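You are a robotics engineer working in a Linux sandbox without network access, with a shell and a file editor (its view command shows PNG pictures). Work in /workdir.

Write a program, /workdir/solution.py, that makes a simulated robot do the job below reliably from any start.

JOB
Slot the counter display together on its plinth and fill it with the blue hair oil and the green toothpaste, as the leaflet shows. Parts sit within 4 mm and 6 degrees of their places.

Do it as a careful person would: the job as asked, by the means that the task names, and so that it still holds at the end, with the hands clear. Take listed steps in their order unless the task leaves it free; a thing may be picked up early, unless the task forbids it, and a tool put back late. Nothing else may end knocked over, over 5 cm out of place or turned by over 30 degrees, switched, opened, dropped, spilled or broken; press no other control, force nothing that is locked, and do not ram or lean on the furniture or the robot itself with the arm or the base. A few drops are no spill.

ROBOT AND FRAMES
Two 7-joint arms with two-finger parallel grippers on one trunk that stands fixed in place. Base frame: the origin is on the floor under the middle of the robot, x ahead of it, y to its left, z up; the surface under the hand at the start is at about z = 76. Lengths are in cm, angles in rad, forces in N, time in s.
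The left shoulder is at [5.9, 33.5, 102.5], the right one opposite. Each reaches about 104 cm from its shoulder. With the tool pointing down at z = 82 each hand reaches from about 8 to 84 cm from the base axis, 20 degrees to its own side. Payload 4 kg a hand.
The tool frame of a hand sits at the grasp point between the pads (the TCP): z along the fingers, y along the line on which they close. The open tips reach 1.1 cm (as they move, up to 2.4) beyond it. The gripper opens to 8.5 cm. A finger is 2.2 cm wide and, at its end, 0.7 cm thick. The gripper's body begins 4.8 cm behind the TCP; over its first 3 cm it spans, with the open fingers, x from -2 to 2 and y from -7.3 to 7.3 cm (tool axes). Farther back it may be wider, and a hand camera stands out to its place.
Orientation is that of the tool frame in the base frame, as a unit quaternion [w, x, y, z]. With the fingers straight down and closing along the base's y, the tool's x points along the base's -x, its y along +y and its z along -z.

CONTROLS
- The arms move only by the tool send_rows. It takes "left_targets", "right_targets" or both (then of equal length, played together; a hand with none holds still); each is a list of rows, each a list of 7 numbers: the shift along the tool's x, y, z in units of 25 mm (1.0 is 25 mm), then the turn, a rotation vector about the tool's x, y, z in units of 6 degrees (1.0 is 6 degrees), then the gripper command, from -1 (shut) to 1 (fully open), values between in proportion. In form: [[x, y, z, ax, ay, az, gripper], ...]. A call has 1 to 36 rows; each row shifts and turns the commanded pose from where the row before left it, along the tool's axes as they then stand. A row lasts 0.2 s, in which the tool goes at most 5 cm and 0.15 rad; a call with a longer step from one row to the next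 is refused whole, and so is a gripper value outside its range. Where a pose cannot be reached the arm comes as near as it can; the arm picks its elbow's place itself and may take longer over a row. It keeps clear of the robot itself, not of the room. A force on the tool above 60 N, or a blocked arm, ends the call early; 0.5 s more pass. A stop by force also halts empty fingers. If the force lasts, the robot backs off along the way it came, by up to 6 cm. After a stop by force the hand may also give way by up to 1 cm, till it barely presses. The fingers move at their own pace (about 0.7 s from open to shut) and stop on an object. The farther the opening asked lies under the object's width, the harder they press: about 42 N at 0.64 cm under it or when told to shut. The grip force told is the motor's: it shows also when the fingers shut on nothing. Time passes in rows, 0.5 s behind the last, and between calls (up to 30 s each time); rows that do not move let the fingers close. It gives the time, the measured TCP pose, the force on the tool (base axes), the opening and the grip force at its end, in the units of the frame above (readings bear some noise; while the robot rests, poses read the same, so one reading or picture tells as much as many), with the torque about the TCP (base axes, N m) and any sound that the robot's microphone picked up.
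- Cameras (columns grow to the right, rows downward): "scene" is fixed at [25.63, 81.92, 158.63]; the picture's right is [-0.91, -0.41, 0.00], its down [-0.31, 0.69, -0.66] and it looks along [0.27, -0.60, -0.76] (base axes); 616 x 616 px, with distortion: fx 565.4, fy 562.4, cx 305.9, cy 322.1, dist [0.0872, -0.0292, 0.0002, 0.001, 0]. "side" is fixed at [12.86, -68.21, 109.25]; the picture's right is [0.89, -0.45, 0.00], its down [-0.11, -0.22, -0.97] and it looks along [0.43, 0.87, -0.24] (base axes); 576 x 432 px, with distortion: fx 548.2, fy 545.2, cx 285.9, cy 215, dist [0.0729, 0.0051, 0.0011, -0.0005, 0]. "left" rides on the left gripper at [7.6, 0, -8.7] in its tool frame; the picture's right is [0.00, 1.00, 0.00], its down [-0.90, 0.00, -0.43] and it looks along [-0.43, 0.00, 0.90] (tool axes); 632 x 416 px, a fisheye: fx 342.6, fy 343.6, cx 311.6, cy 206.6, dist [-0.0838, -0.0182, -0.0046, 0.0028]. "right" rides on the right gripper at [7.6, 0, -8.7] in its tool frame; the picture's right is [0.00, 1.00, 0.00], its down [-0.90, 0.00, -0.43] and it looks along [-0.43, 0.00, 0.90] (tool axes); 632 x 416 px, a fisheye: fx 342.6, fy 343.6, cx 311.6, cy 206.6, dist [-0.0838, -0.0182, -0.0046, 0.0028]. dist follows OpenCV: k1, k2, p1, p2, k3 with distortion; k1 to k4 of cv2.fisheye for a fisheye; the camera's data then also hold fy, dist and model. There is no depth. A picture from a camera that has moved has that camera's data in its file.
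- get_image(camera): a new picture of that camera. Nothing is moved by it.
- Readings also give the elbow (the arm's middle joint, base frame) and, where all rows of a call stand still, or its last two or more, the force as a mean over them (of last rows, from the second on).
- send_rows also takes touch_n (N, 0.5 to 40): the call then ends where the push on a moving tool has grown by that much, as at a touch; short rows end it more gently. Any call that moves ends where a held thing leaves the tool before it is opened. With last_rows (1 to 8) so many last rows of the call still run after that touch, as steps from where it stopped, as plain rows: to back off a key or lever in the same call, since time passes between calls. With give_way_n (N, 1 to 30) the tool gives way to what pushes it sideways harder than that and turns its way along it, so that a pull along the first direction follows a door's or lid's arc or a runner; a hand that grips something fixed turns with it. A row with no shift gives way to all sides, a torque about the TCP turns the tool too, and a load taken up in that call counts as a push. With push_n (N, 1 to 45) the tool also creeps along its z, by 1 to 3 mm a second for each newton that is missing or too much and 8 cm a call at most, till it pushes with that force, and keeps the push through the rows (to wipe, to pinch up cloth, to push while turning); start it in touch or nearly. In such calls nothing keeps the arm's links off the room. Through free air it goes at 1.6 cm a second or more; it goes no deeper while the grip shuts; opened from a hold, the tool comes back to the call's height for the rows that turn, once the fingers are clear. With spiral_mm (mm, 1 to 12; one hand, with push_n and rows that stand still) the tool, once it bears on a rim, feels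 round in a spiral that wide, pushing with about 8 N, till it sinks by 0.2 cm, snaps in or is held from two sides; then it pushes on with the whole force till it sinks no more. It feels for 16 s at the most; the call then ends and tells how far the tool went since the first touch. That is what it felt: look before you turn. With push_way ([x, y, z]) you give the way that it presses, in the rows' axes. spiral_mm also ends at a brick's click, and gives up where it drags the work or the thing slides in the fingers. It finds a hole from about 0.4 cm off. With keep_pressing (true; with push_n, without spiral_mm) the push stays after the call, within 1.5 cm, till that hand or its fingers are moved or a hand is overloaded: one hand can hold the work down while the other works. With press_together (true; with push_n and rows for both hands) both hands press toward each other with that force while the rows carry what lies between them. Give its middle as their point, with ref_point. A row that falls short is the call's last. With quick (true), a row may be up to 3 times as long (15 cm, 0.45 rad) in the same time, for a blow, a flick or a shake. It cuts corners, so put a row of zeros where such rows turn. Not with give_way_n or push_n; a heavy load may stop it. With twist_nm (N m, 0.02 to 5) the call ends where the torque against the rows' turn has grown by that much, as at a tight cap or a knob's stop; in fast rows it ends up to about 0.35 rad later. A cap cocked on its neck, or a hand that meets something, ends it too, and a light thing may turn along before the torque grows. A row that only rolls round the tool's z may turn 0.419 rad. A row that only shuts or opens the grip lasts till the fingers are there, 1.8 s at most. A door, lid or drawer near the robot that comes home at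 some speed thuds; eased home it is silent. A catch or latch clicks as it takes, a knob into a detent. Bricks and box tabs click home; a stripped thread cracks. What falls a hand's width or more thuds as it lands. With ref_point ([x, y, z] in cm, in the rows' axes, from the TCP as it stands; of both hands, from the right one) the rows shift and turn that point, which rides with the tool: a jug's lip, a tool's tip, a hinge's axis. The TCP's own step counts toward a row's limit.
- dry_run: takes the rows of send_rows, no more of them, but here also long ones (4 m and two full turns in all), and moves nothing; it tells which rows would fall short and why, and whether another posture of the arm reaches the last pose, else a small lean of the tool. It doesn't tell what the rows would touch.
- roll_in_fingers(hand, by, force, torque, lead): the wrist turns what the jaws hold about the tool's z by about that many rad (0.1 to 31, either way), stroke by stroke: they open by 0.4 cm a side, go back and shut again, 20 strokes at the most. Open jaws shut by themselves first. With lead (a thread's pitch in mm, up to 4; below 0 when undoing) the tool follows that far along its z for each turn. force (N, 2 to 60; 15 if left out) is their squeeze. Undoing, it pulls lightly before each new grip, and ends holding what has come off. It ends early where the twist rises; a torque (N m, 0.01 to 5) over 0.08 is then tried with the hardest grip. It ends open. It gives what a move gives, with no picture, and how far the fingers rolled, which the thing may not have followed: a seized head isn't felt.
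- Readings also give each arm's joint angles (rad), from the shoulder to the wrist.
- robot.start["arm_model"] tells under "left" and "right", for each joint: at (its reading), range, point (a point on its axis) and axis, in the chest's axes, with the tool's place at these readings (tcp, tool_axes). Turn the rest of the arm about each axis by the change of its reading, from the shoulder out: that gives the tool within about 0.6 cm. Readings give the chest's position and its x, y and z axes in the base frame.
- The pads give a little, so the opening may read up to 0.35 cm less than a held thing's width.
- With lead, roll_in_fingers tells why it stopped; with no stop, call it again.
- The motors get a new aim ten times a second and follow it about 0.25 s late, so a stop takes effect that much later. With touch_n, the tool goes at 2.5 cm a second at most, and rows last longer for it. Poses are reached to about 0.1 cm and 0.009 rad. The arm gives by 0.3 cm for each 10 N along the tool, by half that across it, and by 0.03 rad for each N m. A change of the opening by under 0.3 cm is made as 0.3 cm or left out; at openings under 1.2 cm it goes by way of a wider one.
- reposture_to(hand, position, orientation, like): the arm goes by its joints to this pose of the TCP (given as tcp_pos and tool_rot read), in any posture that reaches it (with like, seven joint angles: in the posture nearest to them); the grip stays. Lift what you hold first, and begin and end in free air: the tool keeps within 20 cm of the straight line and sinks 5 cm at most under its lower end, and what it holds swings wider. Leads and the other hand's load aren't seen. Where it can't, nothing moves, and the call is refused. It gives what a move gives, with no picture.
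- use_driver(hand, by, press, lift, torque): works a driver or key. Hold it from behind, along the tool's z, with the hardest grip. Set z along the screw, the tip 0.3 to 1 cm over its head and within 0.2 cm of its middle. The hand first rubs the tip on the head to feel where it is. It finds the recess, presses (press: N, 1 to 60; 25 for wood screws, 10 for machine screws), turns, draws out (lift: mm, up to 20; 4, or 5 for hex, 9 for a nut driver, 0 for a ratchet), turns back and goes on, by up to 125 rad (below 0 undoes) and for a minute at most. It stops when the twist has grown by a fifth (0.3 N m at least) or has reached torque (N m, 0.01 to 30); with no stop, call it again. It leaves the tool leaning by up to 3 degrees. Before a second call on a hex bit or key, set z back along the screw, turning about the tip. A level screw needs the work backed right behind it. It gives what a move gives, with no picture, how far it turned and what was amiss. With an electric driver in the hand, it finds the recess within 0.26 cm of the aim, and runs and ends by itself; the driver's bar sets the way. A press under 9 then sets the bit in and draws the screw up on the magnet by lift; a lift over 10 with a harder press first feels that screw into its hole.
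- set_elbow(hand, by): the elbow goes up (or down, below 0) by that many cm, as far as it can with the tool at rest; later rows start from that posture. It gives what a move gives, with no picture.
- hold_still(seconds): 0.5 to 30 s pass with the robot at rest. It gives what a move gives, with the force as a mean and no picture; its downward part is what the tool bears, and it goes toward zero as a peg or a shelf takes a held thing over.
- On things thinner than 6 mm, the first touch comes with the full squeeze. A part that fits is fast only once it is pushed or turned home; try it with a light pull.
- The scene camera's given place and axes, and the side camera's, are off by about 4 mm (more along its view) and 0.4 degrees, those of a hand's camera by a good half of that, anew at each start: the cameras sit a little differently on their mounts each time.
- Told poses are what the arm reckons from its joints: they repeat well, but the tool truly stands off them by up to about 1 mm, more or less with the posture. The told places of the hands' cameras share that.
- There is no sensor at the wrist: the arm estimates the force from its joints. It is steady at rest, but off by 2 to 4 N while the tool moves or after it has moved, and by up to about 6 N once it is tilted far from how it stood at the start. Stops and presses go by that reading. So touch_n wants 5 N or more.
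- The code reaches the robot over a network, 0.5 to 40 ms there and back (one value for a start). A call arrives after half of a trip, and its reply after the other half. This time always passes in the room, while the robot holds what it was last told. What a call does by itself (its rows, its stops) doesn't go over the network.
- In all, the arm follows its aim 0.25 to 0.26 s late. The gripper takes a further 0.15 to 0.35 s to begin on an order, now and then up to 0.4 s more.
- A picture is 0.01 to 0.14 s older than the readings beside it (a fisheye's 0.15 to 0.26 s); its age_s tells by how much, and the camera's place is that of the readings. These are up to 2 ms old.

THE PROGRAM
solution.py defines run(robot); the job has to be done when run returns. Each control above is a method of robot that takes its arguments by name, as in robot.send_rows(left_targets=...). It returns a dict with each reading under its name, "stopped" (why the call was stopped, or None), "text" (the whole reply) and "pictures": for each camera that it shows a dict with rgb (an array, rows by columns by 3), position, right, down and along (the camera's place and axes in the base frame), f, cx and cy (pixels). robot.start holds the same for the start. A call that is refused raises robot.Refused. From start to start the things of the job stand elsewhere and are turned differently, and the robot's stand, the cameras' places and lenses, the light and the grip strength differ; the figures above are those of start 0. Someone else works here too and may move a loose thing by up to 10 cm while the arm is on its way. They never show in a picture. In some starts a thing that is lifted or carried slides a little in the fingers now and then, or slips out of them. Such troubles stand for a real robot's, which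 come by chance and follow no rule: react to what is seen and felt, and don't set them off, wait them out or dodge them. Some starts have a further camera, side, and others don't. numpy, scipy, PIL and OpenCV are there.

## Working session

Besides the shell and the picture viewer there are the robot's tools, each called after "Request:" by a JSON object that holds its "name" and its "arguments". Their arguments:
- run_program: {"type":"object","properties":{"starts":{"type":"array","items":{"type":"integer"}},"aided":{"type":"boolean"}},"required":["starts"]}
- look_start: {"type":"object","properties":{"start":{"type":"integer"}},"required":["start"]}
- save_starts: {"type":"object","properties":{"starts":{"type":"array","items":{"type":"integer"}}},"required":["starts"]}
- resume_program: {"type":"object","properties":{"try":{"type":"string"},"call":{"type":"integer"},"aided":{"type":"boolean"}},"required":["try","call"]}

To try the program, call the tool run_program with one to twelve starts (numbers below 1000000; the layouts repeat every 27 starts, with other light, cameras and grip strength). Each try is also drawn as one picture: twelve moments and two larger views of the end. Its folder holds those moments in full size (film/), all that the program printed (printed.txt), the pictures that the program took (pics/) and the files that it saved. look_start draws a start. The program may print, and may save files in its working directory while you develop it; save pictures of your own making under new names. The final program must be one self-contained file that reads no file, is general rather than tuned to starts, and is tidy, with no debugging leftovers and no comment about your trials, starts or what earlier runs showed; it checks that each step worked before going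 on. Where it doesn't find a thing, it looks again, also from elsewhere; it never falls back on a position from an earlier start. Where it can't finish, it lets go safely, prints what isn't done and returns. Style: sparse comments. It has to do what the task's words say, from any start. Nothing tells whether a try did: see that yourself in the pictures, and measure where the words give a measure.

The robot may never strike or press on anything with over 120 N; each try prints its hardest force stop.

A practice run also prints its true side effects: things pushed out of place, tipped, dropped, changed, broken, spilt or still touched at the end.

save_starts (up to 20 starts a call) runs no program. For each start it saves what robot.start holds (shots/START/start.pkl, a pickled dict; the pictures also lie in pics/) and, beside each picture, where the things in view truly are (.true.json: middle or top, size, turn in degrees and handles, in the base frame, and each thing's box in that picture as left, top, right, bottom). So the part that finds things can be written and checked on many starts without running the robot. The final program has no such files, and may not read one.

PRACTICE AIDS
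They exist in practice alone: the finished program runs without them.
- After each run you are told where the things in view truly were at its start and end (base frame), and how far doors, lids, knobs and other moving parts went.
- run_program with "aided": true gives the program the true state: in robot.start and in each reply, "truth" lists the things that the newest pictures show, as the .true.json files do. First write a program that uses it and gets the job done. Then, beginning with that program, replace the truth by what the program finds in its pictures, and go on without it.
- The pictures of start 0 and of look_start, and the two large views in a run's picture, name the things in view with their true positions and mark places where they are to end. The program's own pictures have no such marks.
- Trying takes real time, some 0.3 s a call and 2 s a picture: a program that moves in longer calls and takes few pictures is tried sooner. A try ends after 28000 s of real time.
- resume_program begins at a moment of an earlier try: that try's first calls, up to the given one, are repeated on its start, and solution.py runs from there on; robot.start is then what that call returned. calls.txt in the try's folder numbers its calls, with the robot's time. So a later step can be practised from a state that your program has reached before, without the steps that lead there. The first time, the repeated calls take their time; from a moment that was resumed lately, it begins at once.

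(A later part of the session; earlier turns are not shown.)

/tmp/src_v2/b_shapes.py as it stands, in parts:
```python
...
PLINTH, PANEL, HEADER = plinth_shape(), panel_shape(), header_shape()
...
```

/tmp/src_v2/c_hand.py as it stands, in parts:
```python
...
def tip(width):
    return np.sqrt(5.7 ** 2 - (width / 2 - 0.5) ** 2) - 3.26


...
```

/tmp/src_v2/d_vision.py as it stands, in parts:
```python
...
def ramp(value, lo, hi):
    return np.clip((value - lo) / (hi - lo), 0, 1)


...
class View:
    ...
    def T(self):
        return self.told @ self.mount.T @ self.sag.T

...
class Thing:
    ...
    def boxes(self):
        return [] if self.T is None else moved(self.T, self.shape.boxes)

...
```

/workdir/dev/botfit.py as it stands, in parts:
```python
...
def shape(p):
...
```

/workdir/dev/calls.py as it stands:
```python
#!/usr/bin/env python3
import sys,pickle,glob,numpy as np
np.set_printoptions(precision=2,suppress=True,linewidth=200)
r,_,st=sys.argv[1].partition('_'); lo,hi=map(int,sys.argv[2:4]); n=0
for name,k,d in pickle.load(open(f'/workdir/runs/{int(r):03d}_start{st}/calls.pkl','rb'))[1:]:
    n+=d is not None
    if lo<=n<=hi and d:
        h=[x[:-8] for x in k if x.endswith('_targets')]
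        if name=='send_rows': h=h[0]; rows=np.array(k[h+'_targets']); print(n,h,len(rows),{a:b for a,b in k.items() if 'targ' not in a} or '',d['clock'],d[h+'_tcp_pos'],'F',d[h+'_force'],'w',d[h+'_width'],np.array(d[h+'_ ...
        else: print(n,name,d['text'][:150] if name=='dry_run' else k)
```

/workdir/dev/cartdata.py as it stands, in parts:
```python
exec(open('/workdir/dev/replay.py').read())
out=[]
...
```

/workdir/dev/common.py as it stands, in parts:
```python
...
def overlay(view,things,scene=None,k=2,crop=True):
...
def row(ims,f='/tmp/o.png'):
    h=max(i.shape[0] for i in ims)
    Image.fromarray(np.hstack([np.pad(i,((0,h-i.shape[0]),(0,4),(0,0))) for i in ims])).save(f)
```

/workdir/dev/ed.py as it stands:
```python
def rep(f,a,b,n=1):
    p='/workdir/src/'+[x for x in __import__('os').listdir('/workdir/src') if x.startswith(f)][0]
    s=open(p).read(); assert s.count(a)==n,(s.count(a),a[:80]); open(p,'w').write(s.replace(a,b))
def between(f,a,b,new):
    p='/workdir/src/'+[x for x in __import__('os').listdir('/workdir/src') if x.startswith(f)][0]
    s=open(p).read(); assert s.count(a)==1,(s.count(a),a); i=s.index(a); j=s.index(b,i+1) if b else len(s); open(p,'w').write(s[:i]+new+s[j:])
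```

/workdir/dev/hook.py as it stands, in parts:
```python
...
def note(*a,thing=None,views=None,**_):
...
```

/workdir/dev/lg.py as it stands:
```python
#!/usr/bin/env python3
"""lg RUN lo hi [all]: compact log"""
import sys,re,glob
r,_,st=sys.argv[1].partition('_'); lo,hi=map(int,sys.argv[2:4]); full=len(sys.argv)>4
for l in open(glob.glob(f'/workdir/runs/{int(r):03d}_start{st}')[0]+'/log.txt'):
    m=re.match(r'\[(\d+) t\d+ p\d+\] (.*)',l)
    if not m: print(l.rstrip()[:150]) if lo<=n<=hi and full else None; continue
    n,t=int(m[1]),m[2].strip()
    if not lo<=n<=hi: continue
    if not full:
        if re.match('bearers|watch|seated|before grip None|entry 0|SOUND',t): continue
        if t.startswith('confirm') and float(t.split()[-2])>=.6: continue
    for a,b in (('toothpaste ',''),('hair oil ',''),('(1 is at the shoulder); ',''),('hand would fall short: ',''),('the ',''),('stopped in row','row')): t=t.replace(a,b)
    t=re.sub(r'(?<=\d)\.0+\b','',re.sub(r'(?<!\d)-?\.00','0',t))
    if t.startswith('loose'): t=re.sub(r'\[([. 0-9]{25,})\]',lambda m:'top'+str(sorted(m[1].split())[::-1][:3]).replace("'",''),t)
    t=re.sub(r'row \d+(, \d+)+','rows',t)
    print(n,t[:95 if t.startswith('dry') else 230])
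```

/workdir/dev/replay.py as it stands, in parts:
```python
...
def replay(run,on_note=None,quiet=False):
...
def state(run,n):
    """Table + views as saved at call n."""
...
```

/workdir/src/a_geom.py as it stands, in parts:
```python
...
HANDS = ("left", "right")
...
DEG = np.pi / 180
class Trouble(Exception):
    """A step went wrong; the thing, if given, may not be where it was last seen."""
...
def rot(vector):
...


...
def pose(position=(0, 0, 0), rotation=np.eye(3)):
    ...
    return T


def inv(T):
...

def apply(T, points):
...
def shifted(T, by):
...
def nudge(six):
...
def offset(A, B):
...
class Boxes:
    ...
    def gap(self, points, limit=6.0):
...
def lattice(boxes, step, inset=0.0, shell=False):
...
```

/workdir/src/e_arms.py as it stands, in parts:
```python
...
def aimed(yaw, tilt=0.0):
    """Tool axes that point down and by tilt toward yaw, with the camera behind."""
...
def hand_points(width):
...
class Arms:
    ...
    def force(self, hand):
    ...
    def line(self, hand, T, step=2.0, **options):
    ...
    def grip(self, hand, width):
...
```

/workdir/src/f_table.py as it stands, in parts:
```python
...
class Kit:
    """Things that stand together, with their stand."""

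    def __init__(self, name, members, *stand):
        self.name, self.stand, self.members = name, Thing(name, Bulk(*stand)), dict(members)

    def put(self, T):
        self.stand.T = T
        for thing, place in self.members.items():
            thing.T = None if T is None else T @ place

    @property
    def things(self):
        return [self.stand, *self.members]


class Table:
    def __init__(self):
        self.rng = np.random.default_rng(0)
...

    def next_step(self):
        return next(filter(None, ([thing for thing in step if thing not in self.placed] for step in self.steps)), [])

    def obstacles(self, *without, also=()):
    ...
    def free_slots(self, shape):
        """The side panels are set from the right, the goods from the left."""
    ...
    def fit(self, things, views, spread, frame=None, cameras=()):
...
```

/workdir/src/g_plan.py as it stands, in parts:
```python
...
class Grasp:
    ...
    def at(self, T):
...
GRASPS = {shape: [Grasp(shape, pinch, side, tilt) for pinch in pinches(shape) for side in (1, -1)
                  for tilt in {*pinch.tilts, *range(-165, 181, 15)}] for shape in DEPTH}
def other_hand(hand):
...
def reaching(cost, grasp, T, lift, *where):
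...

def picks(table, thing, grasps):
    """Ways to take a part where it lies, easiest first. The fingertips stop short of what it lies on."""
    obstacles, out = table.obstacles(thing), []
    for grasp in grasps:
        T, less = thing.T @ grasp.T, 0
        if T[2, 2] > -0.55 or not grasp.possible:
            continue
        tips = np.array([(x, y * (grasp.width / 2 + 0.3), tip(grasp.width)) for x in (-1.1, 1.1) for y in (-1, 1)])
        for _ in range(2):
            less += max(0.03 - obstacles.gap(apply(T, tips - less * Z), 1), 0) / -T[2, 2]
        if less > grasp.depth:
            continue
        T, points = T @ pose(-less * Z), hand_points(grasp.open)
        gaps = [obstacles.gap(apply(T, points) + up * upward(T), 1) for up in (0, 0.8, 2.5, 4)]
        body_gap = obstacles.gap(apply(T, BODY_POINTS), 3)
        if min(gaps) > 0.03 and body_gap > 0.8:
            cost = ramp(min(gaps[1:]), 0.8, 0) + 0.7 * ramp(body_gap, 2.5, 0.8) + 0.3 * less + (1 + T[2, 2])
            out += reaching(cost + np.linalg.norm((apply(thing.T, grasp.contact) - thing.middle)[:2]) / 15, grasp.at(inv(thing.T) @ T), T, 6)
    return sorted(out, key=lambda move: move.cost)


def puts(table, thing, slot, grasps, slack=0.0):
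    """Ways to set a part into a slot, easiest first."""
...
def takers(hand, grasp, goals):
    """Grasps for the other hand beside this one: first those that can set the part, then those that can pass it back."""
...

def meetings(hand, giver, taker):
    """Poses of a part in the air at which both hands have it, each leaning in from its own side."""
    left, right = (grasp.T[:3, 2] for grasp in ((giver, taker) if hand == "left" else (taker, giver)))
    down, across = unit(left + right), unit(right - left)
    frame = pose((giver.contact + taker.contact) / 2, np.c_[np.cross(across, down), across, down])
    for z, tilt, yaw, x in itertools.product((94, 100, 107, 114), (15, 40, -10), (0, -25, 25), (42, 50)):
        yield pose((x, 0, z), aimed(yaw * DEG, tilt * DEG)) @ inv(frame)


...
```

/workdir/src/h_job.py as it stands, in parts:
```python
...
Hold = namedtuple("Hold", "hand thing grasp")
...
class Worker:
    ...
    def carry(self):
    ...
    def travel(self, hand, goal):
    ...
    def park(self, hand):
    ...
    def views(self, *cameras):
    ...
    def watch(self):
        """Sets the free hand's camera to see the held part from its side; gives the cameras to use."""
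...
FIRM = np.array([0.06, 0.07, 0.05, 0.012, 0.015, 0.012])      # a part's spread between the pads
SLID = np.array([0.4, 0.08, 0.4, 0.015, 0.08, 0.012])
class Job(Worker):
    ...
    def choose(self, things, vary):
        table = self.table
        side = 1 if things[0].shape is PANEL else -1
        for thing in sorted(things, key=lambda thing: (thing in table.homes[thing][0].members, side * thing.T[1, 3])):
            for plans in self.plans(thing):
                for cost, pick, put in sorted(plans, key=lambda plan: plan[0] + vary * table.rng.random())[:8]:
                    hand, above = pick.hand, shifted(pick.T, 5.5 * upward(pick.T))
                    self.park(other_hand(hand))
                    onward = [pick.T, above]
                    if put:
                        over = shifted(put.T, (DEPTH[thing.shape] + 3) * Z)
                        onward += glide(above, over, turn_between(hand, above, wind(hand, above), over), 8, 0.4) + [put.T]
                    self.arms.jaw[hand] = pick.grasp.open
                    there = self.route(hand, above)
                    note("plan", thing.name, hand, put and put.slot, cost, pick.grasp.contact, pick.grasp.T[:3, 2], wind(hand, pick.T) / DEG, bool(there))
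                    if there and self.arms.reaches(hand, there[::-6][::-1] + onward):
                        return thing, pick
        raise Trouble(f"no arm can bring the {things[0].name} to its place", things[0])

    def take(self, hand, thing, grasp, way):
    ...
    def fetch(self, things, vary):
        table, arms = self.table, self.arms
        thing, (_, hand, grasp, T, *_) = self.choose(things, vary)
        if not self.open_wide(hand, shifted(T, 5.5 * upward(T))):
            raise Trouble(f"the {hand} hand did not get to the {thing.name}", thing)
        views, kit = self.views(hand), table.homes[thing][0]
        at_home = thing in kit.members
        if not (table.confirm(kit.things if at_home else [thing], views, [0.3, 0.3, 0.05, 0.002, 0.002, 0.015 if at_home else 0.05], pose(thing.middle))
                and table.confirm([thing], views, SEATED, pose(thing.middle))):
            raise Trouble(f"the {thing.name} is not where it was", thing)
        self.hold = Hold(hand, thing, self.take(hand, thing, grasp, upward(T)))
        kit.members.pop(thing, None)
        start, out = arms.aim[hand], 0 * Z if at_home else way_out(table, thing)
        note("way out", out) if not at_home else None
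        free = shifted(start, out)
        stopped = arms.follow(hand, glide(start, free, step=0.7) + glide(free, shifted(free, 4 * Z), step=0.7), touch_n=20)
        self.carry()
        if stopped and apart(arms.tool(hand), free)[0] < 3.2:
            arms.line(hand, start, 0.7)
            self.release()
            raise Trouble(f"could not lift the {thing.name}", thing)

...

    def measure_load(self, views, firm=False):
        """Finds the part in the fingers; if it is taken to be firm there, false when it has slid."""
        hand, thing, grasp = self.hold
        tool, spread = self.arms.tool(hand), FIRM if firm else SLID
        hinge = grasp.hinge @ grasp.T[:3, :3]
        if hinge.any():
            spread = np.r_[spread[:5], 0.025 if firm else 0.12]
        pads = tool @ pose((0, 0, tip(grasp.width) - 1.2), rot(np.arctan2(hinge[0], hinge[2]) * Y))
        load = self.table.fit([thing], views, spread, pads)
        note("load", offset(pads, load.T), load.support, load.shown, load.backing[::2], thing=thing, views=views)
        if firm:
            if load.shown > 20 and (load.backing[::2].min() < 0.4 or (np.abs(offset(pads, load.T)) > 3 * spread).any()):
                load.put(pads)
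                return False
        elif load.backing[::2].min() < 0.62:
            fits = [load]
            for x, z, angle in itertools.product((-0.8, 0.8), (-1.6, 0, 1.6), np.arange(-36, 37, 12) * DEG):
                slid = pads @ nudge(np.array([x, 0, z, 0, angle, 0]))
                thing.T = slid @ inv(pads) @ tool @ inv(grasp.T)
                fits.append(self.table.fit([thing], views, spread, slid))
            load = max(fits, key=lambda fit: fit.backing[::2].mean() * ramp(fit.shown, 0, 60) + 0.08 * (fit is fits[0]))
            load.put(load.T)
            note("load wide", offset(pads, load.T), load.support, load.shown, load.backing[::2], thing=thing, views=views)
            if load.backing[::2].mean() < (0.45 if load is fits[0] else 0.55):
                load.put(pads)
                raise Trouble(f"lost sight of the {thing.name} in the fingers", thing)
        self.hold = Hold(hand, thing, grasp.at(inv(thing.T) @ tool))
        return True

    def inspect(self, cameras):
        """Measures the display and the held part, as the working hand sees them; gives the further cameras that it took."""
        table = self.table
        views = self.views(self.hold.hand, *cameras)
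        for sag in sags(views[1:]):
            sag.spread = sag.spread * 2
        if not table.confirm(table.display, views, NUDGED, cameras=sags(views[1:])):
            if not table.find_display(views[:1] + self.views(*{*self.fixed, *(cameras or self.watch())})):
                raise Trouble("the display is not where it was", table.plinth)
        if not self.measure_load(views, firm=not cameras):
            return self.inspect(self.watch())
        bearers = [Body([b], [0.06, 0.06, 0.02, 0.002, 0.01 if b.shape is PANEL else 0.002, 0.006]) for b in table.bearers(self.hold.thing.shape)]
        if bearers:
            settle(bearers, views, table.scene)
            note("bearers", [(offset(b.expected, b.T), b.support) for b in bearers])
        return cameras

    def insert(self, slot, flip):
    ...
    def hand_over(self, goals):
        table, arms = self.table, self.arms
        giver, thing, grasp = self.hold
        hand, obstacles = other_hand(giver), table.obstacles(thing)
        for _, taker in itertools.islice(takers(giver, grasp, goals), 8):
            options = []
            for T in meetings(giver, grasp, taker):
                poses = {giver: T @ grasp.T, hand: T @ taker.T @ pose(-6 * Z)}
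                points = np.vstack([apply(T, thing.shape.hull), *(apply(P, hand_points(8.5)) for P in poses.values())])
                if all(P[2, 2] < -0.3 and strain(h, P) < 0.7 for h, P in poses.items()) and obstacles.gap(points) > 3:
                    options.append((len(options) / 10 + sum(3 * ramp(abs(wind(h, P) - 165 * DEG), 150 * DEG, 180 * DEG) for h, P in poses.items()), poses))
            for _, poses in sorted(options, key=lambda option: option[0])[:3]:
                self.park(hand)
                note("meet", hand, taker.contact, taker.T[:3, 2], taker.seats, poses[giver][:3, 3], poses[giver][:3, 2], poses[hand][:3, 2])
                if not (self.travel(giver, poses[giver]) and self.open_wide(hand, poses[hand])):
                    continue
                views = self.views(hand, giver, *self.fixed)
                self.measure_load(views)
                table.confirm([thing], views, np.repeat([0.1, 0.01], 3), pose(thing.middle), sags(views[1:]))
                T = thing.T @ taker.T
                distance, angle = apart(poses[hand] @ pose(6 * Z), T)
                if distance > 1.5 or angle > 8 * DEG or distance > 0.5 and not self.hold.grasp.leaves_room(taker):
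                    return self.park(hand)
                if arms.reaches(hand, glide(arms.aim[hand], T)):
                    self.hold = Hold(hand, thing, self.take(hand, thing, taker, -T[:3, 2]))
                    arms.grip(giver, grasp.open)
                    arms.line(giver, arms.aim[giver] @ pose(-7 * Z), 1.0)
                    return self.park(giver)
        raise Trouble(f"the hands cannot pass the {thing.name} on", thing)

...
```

```bash
cd /workdir; python3 dev/lg.py 12_8 90 120; python3 dev/calls.py 12_8 108 118; echo; python3 dev/lg.py 12_11 120 150; echo; python3 dev/lg.py 12_19 355 440
```

```text
100 gripped .60 39.60 [1.50 -2.40 1.60] | T 63.7 51.2 84.8 y-112 t0 d[-.12 .02 .09] 0.1
107 FORCED DROP side panel 6 55
107 travel left [62.48 27.37 87.31] dropped
111 TROUBLE something is in way of left hand
115 TROUBLE something is in way of left hand
118 TROUBLE something is in way of left hand
118 Traceback (most recent call last):
118 END real 277.83 cpu 34.40
108 dry_run every row is in reach
109 left 36  202.2 [63.28, 30.73, 90.31] F [2.9, 1.1, 15.8] w 0.65 [ 0.24  0.53  0.35  1.79 -0.58  0.48  2.88] 
110 left 9  204.6 [63.19, 26.72, 90.71] F [3.1, -4.2, 23.5] w 0.65 [-0.    0.52 -0.14  1.77  0.15  0.42  3.01] 
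111 left 7  206.5 [63.24, 26.76, 95.7] F [-0.2, -0.2, 0.1] w 0.6 [-0.16  0.47 -0.38  1.68  0.31  0.59  2.88] 
112 dry_run every row is in reach
113 left 36  214.4 [63.84, 43.43, 90.08] F [0.5, -0.1, 0.3] w 0.6 [-0.    0.61  0.47  1.67 -0.82  0.73  0.05] 
114 left 18  218.5 [64.81, 51.14, 89.48] F [6.1, -0.5, 22.9] w 0.65 [ 0.01  0.77  0.8   1.55 -1.1   1.01 -1.54] 
115 left 7  220.5 [64.92, 51.13, 94.51] F [0.5, 1.3, 0.4] w 0.6 [ 0.02  0.71  0.84  1.47 -1.01  1.1  -1.65] 
116 dry_run every row is in reach
117 left 6  222.3 [64.36, 51.11, 89.42] F [-2.8, -1.2, 25.0] w 0.6 [-0.    0.77  0.8   1.55 -1.1   1.03 -1.55] 
118 left 7  224.2 [64.4, 51.03, 94.48] F [-0.2, 0.0, 1.8] w 0.6 [ 0.01  0.7   0.84  1.48 -1.02  1.11 -1.64] 

120 gripped .61 26 [.50 .60 1.10] | T 62.7 45.5 84.9 y-66 t0 d[-.09 .01 0] 0.5
127 FORCED DROP side panel 4 12
127 travel left [63.80 20.20 87.28] dropped
128 TROUBLE side panel slipped out of fingers
141 spot [66 25 76]
145 spot [66 25.50 76]
145 loose [66 25.50 76] [.61 .52 .51] [.94 .93 .93] | T 65.7 22.4 76.3 y-84 t90 d[.03 .11 -.04] 69.1 myt90
149 TROUBLE no arm can bring side panel to its place

355 gripped 1.88 8.40 [-.40 .50 -.50] | T 68.6 2.3 82.1 y-87 t0 d[.16 .13 .04] -0.3
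361 load <-.10 .08 -.02|0.2 0.5 0.2> .91 88.12 [.86 .80 .90] | T 60.6 31.2 95.9 y-82 t1 d[.07 .13 .04] -0.3
364 load <.02 -.02 .03|0.1 -1.1 -0.1> .86 66.16 [.96 .98 .93] | T 60.7 31.4 89.9 y-82 t0 d[.09 .04 .06] 0.3
366 down touch@8 5.48 [-1.30 .30 -.20] | T 60.7 31.5 89.2 y-82 t1 d[.12 -.03 .01] 0.3
373 load <.04 -.03 -.07|0.2 2.2 0.2> .86 116.72 [.88 .92 .83] | T 60.6 31.5 90 y-82 t1 d[.06 .14 .04] -0.4
375 entry 1 <0 .04 5.78|-0.2 0 -0.2> [-.70 -.70 -1.90] | T 60.8 31.3 89.4 y-82 t1 d[.02 .19 .08] -0.1
376 down None .11 [-1.80 .10 4.10] | T 60.8 31.3 83.7 y-82 t1 d[.01 .22 .11] -0.3
379 load <.09 .01 -.06|0.2 -1.8 -0.1> .72 24.82 [.83 .87 .61] | T 60.8 31.3 83.7 y-82 t1 d[0 .20 .13] -0.3
379 load wide <-.19 .11 -1.12|0.6 -24.2 0.4> .32 60.26 [.55 .47 .36] | T 60.8 31.3 83.7 y-82 t1 d[.27 -1.17 1.50] -0.9
379 TROUBLE lost sight of carton in fingers
403 spot [69 2.50 82.50]
407 spot [69 2.50 83]
407 loose [69 2.50 83] [.58 .56] [.89 .89 .89] | T 68.6 2.3 82.1 y-87 t0 d[0 .13 .04] -0.5
414 plan carton left -1 1.08 [0 0 9.60] [.28 0 -.96] 292.36 True
426 gripped 1.88 8.20 [-.50 .90 .30] | T 68.7 2.3 82.1 y-88 t1 d[.02 .08 .06] 0.3
432 load <-.02 .10 .01|0.5 0.1 0.1> .89 87.77 [.96 .97 .95] | T 60.8 31.5 97.8 y-82 t1 d[.10 .05 .03] -0.7
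435 load <-.05 -.02 .01|0.2 0.1 -0> .87 63.39 [.97 .98 .93] | T 60.8 31.4 89.9 y-82 t1 d[.13 .08 .01] -0.1
440 down None .10 [-1.50 1.20 4.40] | T 60.8 31.4 83.7 y-82 t1 d[.11 -.01 .01] -0.2
```

View /workdir/runs/012_start11/film.png

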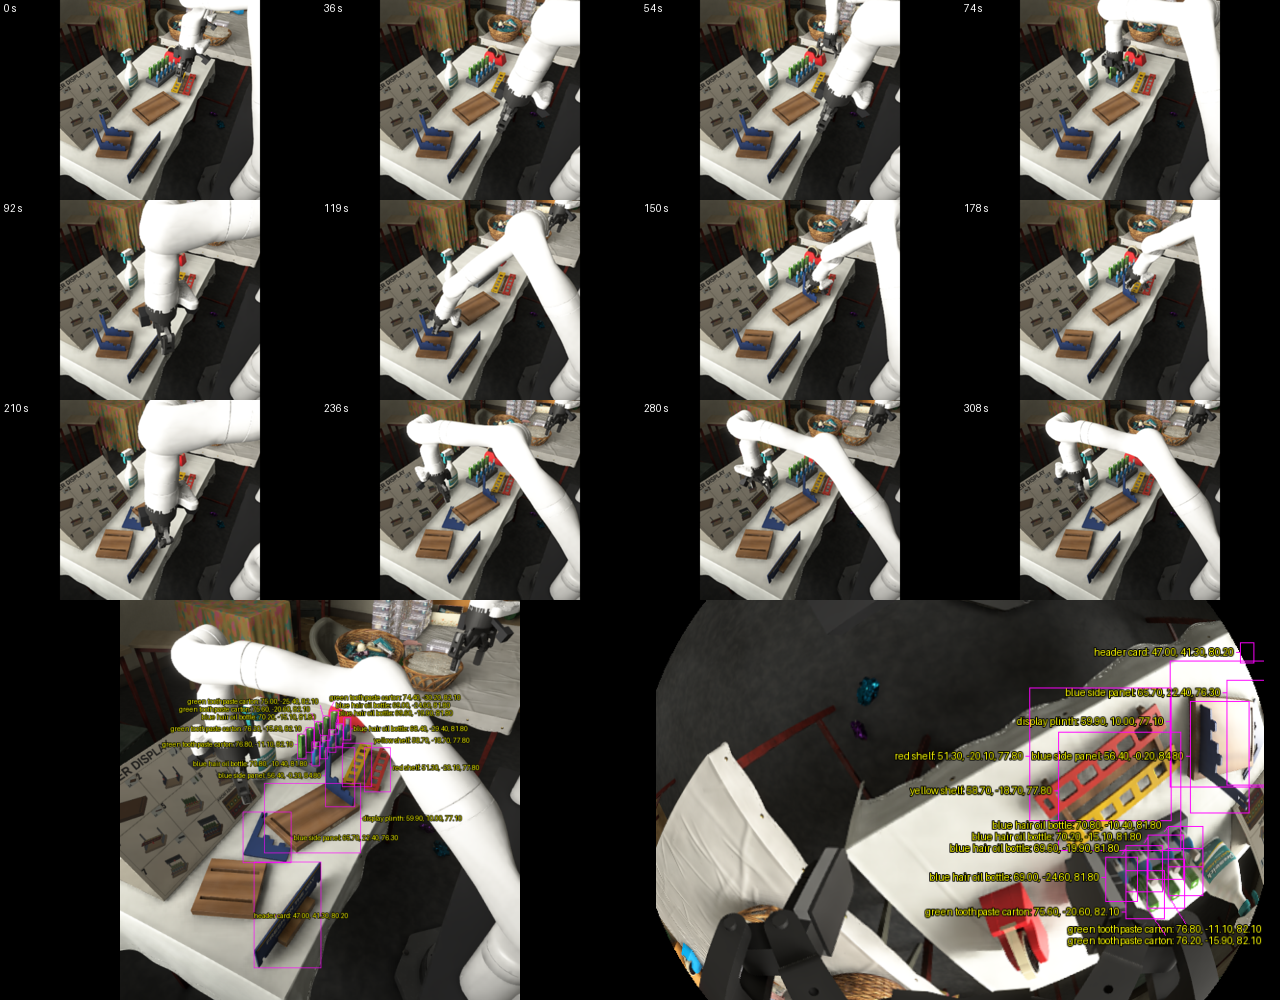

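```bash
cd /workdir && cat > /tmp/t.py <<'E'
exec(open('/workdir/dev/replay.py').read())
s=state('12_11',149); tb=s['tb']; th=[p for p in tb.panels if p not in tb.placed][0]
print(th.T, tb.clutter[-1].T[:3,3])
for drop in (0,1):
    if drop: tb.clutter.pop()
    ps=picks(tb,th,GRASPS[PANEL]); print(len(ps))
    goals=puts(tb,th,tb.free_slots(PANEL)[0],GRASPS[PANEL]); print([(g.hand,g.grasp.contact) for g in goals])
    for p in ps[:10]: print(p.hand,p.cost,p.grasp.contact,p.T[:3,2],[(r,t.contact) for r,t in itertools.islice(takers(p.hand,p.grasp,goals),1)])
E
python3 /tmp/t.py; python3 dev/lg.py 12_19 255 330;  grep FINAL runs/012_start19/log.txt; python3 dev/lg.py 12_19 100 200 | grep -E "DROP|loose|meet|plan|PLACED"; python3 dev/lg.py 12_19 835 930| grep -E "DROP|loose|meet|plan|PLACED"; python3 dev/lg.py 12_24 0 930| grep -E "DROP|loose|meet|PLACED [syrh]"
```

```text
[[ 0.001  0.947  0.321 63.085]
 [-0.     0.321 -0.947 30.319]
 [-1.     0.001  0.001 76.254]
 [ 0.     0.     0.     1.   ]] [74.702 10.104 76.   ]
0
[('left', array([0. , 0.8, 5.3])), ('left', array([0. , 0.8, 5.3])), ('left', array([ 0. ,  5.1, 13.5])), ('left', array([ 0. ,  5.1, 13.5])), ('left', array([ 0. ,  5.1, 13.5]))]
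0
[('left', array([0. , 0.8, 5.3])), ('left', array([0. , 0.8, 5.3])), ('left', array([ 0. ,  5.1, 13.5])), ('left', array([ 0. ,  5.1, 13.5])), ('left', array([ 0. ,  5.1, 13.5]))]
257 gripped 1.12 31.40 [-.80 -.30 .20] | T 46.1 -0.6 77.9 y-94 t0 d[0 .07 .10] 0.1
264 FORCED DROP red shelf 7 13
264 travel left [53.47 26.47 86.81] dropped
265 TROUBLE red shelf slipped out of fingers
278 spot [45 30 76]
282 spot [45 30 76]
282 loose [45 30 76] [.76 .74 .72] [.84 .84 .84] | T 47.4 20 77.1 y-79 t176 d[.04 .06 .01] -0.5 myt4
283 plan red shelf left 0 .28 [0 1.66 .25] [0 0 -1] 116.39 True
294 gripped 1.16 32.10 [.60 .50 -.80] | T 47.3 19.9 77.1 y-80 t176 d[.11 .11 .12] 0.4 myt4
294 way out [0 0 0]
300 load <-.02 .06 0|0.1 -0.1 -0.6> .75 160.54 [.78 .61 .75] | T 55.2 26.7 85.7 y-82 t179 d[-.03 .01 .17] -0.3 myt1
303 load <.01 .04 -.01|0.1 0.4 0.1> .73 159.58 [.76 .57 .73] | T 56.2 26.8 83.4 y-82 t180 d[-.01 .04 .17] -0.3 myt0
306 down None .01 [-1 .30 1] | T 56.2 26.8 81.4 y-82 t180 d[-.05 -.01 .18] 0.2 myt0
308 load <-.02 -.02 .02|0.1 -0.2 -0.3> .71 160.52 [.74 .55 .73] | T 56.2 26.8 81.4 y-82 t180 d[-.04 .02 .21] 0.1 myt1
312 PLACED red shelf 0 | T 56.2 26.8 81.4 y-82 t180 d[-.02 .07 .19] -0.2 myt0
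313 plan carton left -2 1.19 [0 0 9.60] [0 0 -1] 115.58 True
324 gripped 1.88 8.60 [-.80 .50 -1] | T 68.4 7.1 82.1 y-87 t0 d[-.05 .07 .07] -0
330 load <-.07 .05 .02|0.3 0.1 -0> .92 56.49 [.91 .85 .96] | T 60.2 35.1 92.2 y-82 t0 d[-.01 .06 .10] 0
[923 t1355 p178] FINAL [[.05 .00] [.05 .00] [.16 .00] [.23 180.00] [.07 .00] [.05 .00] [.12 .00] [.11 .00] [.10 .00] [.14 .00] [.22 2.00] [.22 1.00] [.25 .00] [.05 .00] [.16 .00]]
109 FORCED DROP side panel 42 56
127 loose [57.50 41 76.50] [.57 .56 .54] [.85 .85 .85] | T 53.8 47.2 78.4 y56 t90 d[.13 .14 .06] -17.1 myt90
128 plan side panel left None 2.58 [0 -.70 3.35] [-.97 .26 0] 50.81 True
141 meet right [0 4.40 6] [0 -.71 -.71] False [52 2.69 93.19] [-.43 -.65 -.63] [.22 .74 -.63]
161 meet left [0 .80 5.30] [0 .41 -.91] True [41.56 -2.45 95.62] [.21 .57 -.80] [.21 -.57 -.80]
843 FORCED DROP header card 3 21
861 loose [42.50 45 80.50] [.37 .36 .34] [.89 .89 .89] | T 46.2 54.4 80.2 y-111 t0 d[.01 .19 .04] -0.5
866 plan header card left 0 .17 [0 0 5.80] [0 0 -1] 40.98 True
902 PLACED header card 0 | T 64.8 28 92.8 y-82 t0 d[-.05 -.01 -.03] -0.2
64 FORCED DROP side panel 10 15
82 loose [62.50 13.50 80] [.77 .70 .62] [.86 .86 .86] | T 61.4 8.4 79.2 y-93 t85 d[-.12 .10 .02] -11 myt84
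95 meet right [0 .80 5.30] [0 .97 -.26] False [51.99 2.93 94.66] [.46 -.56 -.68] [-.13 .72 -.68]
116 meet left [0 5.10 13.50] [0 0 -1] True [42.36 -4.73 92.66] [.21 .61 -.77] [.21 -.61 -.77]
159 PLACED side panel 1 | T 60.8 12.8 84.9 y-94 t0 d[-.08 .01 .04] 0.3
181 FORCED DROP side panel 1 11
199 loose [67 49.50 79.50] [.75 .73 .58] [.92 .92 .92] | T 66.7 45 78.3 y107 t90 d[-.06 .03 .07] -18.4 myt89
222 meet right [0 .80 5.30] [0 .97 -.26] False [52.15 2.55 94.11] [.47 -.59 -.66] [-.15 .74 -.66]
243 meet left [0 5.10 13.50] [0 0 -1] True [42.36 -4.64 92.64] [.21 .61 -.77] [.21 -.61 -.77]
288 PLACED side panel -1 | T 62.1 34.3 84.8 y-94 t0 d[-.03 .06 .08] 0.4
311 FORCED DROP yellow shelf 8 25
329 loose [61.50 -6.50 76] [.75 .73] [.95 .94 .94] | T 61 -4.4 76.2 y-96 t0 d[-.13 0 .05] 0.4
352 meet right [-1.90 -1.20 .25] [.26 .97 0] False [46.71 2.72 94.60] [-.13 -.72 -.68] [.46 .56 -.68]
372 meet left [1.90 0 .25] [0 0 -1] True [40.65 -1.77 96.04] [-.12 .71 -.70] [-.12 -.71 -.70]
413 PLACED yellow shelf 0 | T 63.1 23.5 83.4 y86 t0 d[-.12 -.09 .20] 0.3
443 PLACED red shelf 0 | T 58.1 23.7 81.4 y-93 t0 d[-.14 0 .19] -0.4
792 FORCED DROP header card 4 22
810 loose [45.50 41.50 81] [.38 .38 .37] [.91 .91 .91] | T 47.6 51.8 80.2 y-101 t0 d[-.07 -.10 .06] 0.5
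853 PLACED header card 0 | T 66.4 23.2 92.8 y-94 t0 d[.03 -.06 .04] 0.4
```

```bash
cd /workdir && cat > /tmp/t.py <<'E'
exec(open('/workdir/dev/replay.py').read())
s=state('12_19',282); print([p for p in s['pics'] if 240<p[0]<313])
ims=[]
for n,cam in s['pics']:
    if cam in HANDS and (246<n<257 or 284<n<294):
        ims.append(cv2.resize(s['view'](n).data['rgb'],None,fx=1.3,fy=1.3))
row(ims)
E
python3 /tmp/t.py
```

```text
[(244, 'left'), (250, 'left'), (269, 'scene'), (270, 'side'), (274, 'left'), (278, 'left'), (282, 'left'), (288, 'left'), (300, 'left'), (303, 'left'), (308, 'left'), (312, 'left')]
```

View /tmp/o.png

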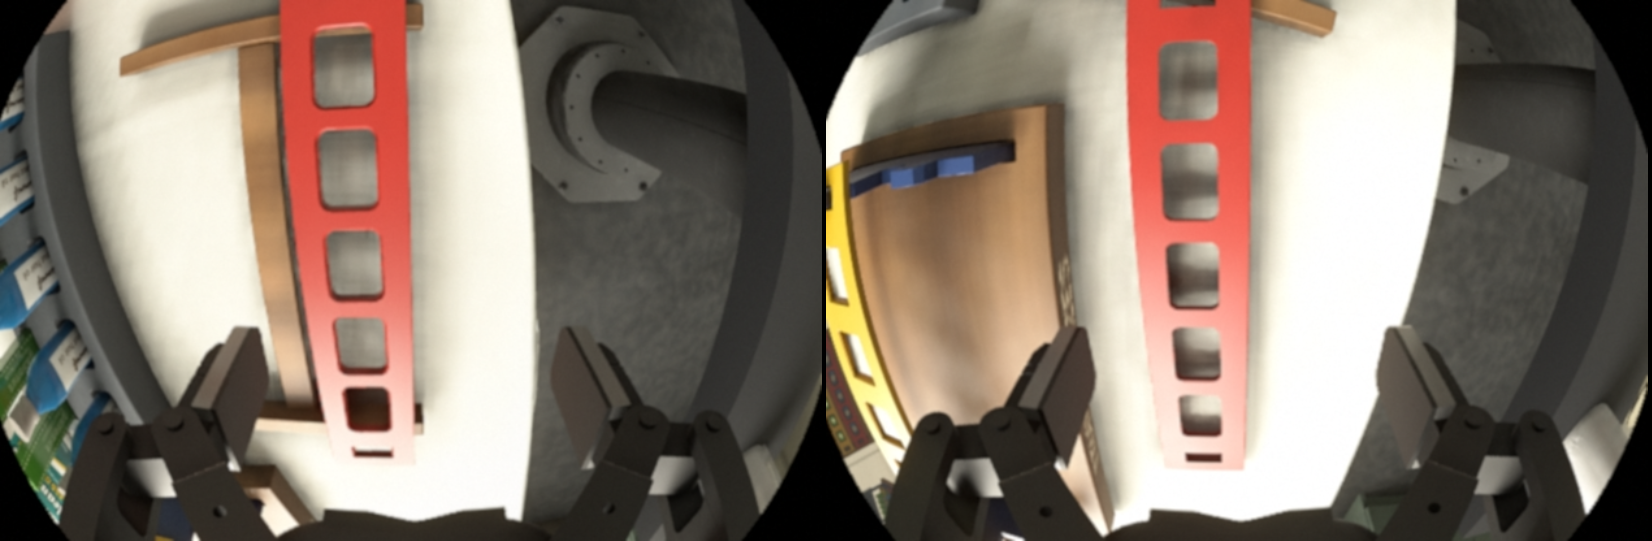

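```bash
cd /workdir
cat > /tmp/e.py <<'E'
import sys; sys.path.insert(0,'/workdir/dev')
from ed import *
between('h','    def measure_load','    def inspect','''    def measure_load(self, views, firm=False):
        """Finds the part in the fingers; false if it is not seen there, or was taken to be firm and has slid."""
        hand, thing, grasp = self.hold
        tool, spread = self.arms.tool(hand), FIRM if firm else SLID
        hinge, before = grasp.hinge @ grasp.T[:3, :3], thing.T
        if hinge.any():
            spread = np.r_[spread[:5], 0.025 if firm else 0.12]
        pads = tool @ pose((0, 0, tip(grasp.width) - 1.2), rot(np.arctan2(hinge[0], hinge[2]) * Y))
        load = self.table.fit([thing], views, spread, pads)
        note("load", offset(pads, load.T), load.support, load.shown, load.backing[::2], thing=thing, views=views)
        backing, found = load.backing[::2], True
        if firm:
            found = load.shown < 20 or backing.min() > 0.4 and (np.abs(offset(pads, load.T)) < 3 * spread).all()
        elif backing.min() + backing.mean() < 1.3:
            fits = [(backing.mean() + 0.1, thing.T)]
            for x, z, angle in itertools.product((-0.8, 0.8), (-1.6, 0, 1.6), np.arange(-36, 37, 12) * DEG):
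                slid = pads @ nudge(np.array([x, 0, z, 0, angle, 0]))
                thing.T = slid @ inv(pads) @ before
                load = self.table.fit([thing], views, spread, slid)
                fits.append((load.backing[::2].mean() * ramp(load.shown, 0, 60), thing.T))
            best, thing.T = max(fits, key=lambda fit: fit[0])
            note("load wide", offset(before, thing.T), best, fits[0][0], thing=thing, views=views)
            found = best > 0.55
        if found:
            self.hold = Hold(hand, thing, grasp.at(inv(thing.T) @ tool))
        self.carry()
        return found

''')
rep('h','''            return self.inspect(self.watch())
''','''            if cameras:
                raise Trouble(f"lost sight of the {self.hold.thing.name} in the fingers", self.hold.thing)
            return self.inspect(self.watch())
''')
rep('h','''                self.measure_load(views)
''','''                if not self.measure_load(views):
                    raise Trouble(f"lost sight of the {thing.name} in the fingers", thing)
''')
rep('h','''        table, arms = self.table, self.arms
        hand, thing, grasp = self.hold
        shape, (kit, place)''','''        table, arms = self.table, self.arms
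        self.measure_load(self.views(self.hold.hand, *self.watch()))
        hand, thing, grasp = self.hold
        shape, (kit, place)''')
rep('g','def meetings(hand, giver, taker):','def meetings(table, hand, giver, taker):')
rep('g','''    for z, tilt, yaw, x in itertools.product((94, 100, 107, 114), (15, 40, -10), (0, -25, 25), (42, 50)):
''','''    ahead = np.clip(table.area[0, 0] + 10, 46, 54)
    for z, tilt, yaw, x in itertools.product((94, 100, 107, 114), (15, 40, -10), (0, -25, 25), (ahead, ahead - 8)):
''')
rep('h','meetings(giver, grasp, taker)','meetings(table, giver, grasp, taker)')
rep('f','''    def next_step(self):''','''    @property
    def area(self):
        """The corners of the stretch of table that the stands cover."""
        points = lattice([b for thing in (self.plinth, *(kit.stand for kit in self.kits)) for b in thing.boxes()], 30)
        return np.array([points.min(0), points.max(0)])[:, :2]

    def next_step(self):''')
s=open('/workdir/src/g_plan.py').read()
s+='''

def drags(table, thing):
    """Ways to draw a part, with shut fingertips on its top, to where they can get round it; each with its shift."""
    hull, obstacles, (lo, hi) = apply(thing.T, thing.shape.hull), table.obstacles(thing), table.area
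    least, middle = min(obstacles.gap(hull), 0) - 0.15, hull.mean(0)
    top, options = hull[np.linalg.norm(hull - middle - Z, axis=1).argmin()], []
    for length, angle in itertools.product((3, 7), range(0, 360, 30)):
        shift = length * rot(angle * DEG * Z) @ X
        inward = np.all((np.minimum(lo, middle[:2]) <= (middle + shift)[:2] + 0.1) & ((middle + shift)[:2] - 0.1 <= np.maximum(hi, middle[:2])))
        if inward and all(obstacles.gap(hull + s * shift, 1) > least for s in np.linspace(0, 1, 10)):
            options.append((len(picks(table, thing, GRASPS[thing.shape], shift)) / (4 + length), shift))
    for worth, shift in sorted(options, key=lambda option: -option[0]):
        tools = [pose(top, aimed(yaw * DEG, tilt * DEG)) @ pose(-tip(0) * Z) for yaw in range(0, 360, 30) for tilt in (0, 20)]
        clear = [T for T in tools if worth and all(obstacles.gap(apply(T, hand_points(0)) + step, 1) > 0.15 for step in (3 * Z, 0, shift / 2, shift))]
        for move in sorted((move for T in clear for move in reaching(10 * (1 + T[2, 2]), None, T, 4)), key=lambda move: move.cost)[:3]:
            yield move, shift
'''
open('/workdir/src/g_plan.py','w').write(s)
rep('g','def picks(table, thing, grasps):','def picks(table, thing, grasps, shift=0):')
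rep('g','T, less = thing.T @ grasp.T, 0','T, less = place @ grasp.T, 0')
rep('g','''    obstacles, out = table.obstacles(thing), []
    for grasp in grasps:''','''    obstacles, place, out = table.obstacles(thing), shifted(thing.T, shift), []
    for grasp in grasps:''')
rep('g','grasp.at(inv(thing.T) @ T), T, 6)','grasp.at(inv(place) @ T), T, 6)')
rep('h','''        raise Trouble(f"no arm can bring the {things[0].name} to its place", things[0])
''','''        self.drag(things[0])
        raise Trouble(f"no arm can bring the {things[0].name} to its place", things[0])

    def drag(self, thing):
        arms = self.arms
        for (_, hand, _, T, *_), shift in drags(self.table, thing):
            self.park(other_hand(hand))
            arms.grip(hand, 0)
            if self.travel(hand, shifted(T, 3 * Z)):
                arms.line(hand, shifted(T, -0.5 * Z), 0.3, touch_n=6)
                arms.line(hand, shifted(arms.aim[hand], shift), 0.5, push_n=8, push_way=(-T[2, :3]).tolist())
                note("dragged", hand, shift, arms.force(hand), arms.now["stopped"])
                arms.line(hand, shifted(arms.tool(hand), 5 * Z), 1.0)
                thing.T = shifted(thing.T, shift)
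                return
''')
E
python3 /tmp/e.py; cat > /tmp/t.py <<'E'
exec(open('/workdir/dev/replay.py').read())
import time
s=state('12_11',149); tb=s['tb']; th=[p for p in tb.panels if p not in tb.placed][0]
t=time.time(); print(tb.area)
for m,sh in itertools.islice(drags(tb,th),5): print(m.hand,m.cost,m.T[:3,3],m.T[:3,2],sh,time.time()-t)
E
python3 /tmp/t.py
```

```text
[[ 44.273 -33.048]
 [ 79.532  51.693]]
```

```bash
cd /workdir && cat > /tmp/t.py <<'E'
exec(open('/workdir/dev/replay.py').read())
import time
s=state('12_11',149); tb=s['tb']; th=[p for p in tb.panels if p not in tb.placed][0]
hull=apply(th.T,PANEL.hull); ob=tb.obstacles(th); print(ob.gap(hull))
for l in (3,7):
  for a in range(0,360,30):
    sh=l*rot(a*DEG*Z)@X; print(l,a,round(min(ob.gap(hull+s*sh,1) for s in np.linspace(0,1,10)),2),len(picks(tb,th,GRASPS[PANEL],sh)),end=' | ')
print([(g.contact,g.width,g.T[:3,2]) for g in GRASPS[PANEL] if abs(g.T[0,2])>.99 and g.possible])
row([overlay(s['view'](n),[th],tb.scene,k=1.5,crop=False) for n,c in s['pics'][-2:]])
E
python3 /tmp/t.py
```

```text
-0.05078125
3 0 -2.2 2 | 3 30 -1.83 0 | 3 60 -0.81 0 | 3 90 -0.4 2 | 3 120 -0.46 6 | 3 150 -0.56 2 | 3 180 -0.56 0 | 3 210 -0.56 0 | 3 240 -0.56 0 | 3 270 -0.53 0 | 3 300 -0.81 0 | 3 330 -1.83 0 | 7 0 -5.91 3 | 7 30 -5.04 0 | 7 60 -2.67 0 | 7 90 -0.54 2 | 7 120 -0.54 6 | 7 150 -0.56 6 | 7 180 -0.57 0 | 7 210 -0.58 0 | 7 240 -0.57 0 | 7 270 -0.56 0 | 7 300 -2.67 0 | 7 330 -5.04 0 | [(array([ 0. ,  5.1, 10.5]), 1.8, array([-1.,  0., -0.])), (array([ 0. ,  5.1, 10.5]), 1.8, array([ 1.,  0., -0.])), (array([ 0. ,  5.1, 10.5]), 1.8, array([ 1.,  0., -0.])), (array([ 0. ,  5.1, 10.5]), 1.8, array([-1.,  0., -0.])), (array([ 0. ,  5.1, 12.6]), 1.8, array([-1.,  0., -0.])), (array([ 0. ,  5.1, 12.6]), 1.8, array([ 1.,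  0., -0.])), (array([ 0. ,  5.1, 12.6]), 1.8, array([ 1.,  0., -0.])), (array([ 0. ,  5.1, 12.6]), 1.8, array([-1.,  0., -0.])), (array([ 0.  , -0.7 ,  3.35]), 6.7, array([1., 0., 0.])), (array([ 0.  , -0.7 ,  3.35]), 6.7, array([-1., -0.,  0.])), (array([ 0.  , -0.7 ,  3.35]), 6.7, array([1., 0., 0.])), (array([ 0.  , -0.7 ,  3.35]), 6.7, array([-1.,  0.,  0.])), (array([ 0. , -3.4,  3. ]), 6.0, array([1., 0., 0.])), (array([ 0. , -3.4,  3. ]), 6.0, array([-1., -0.,  0.])), (array([ 0. , -3.4,  3. ]), 6.0, array([1., 0., 0.])), (array([ 0. , -3.4,  3. ]), 6.0, array([-1.,  0.,  0.]))]
```

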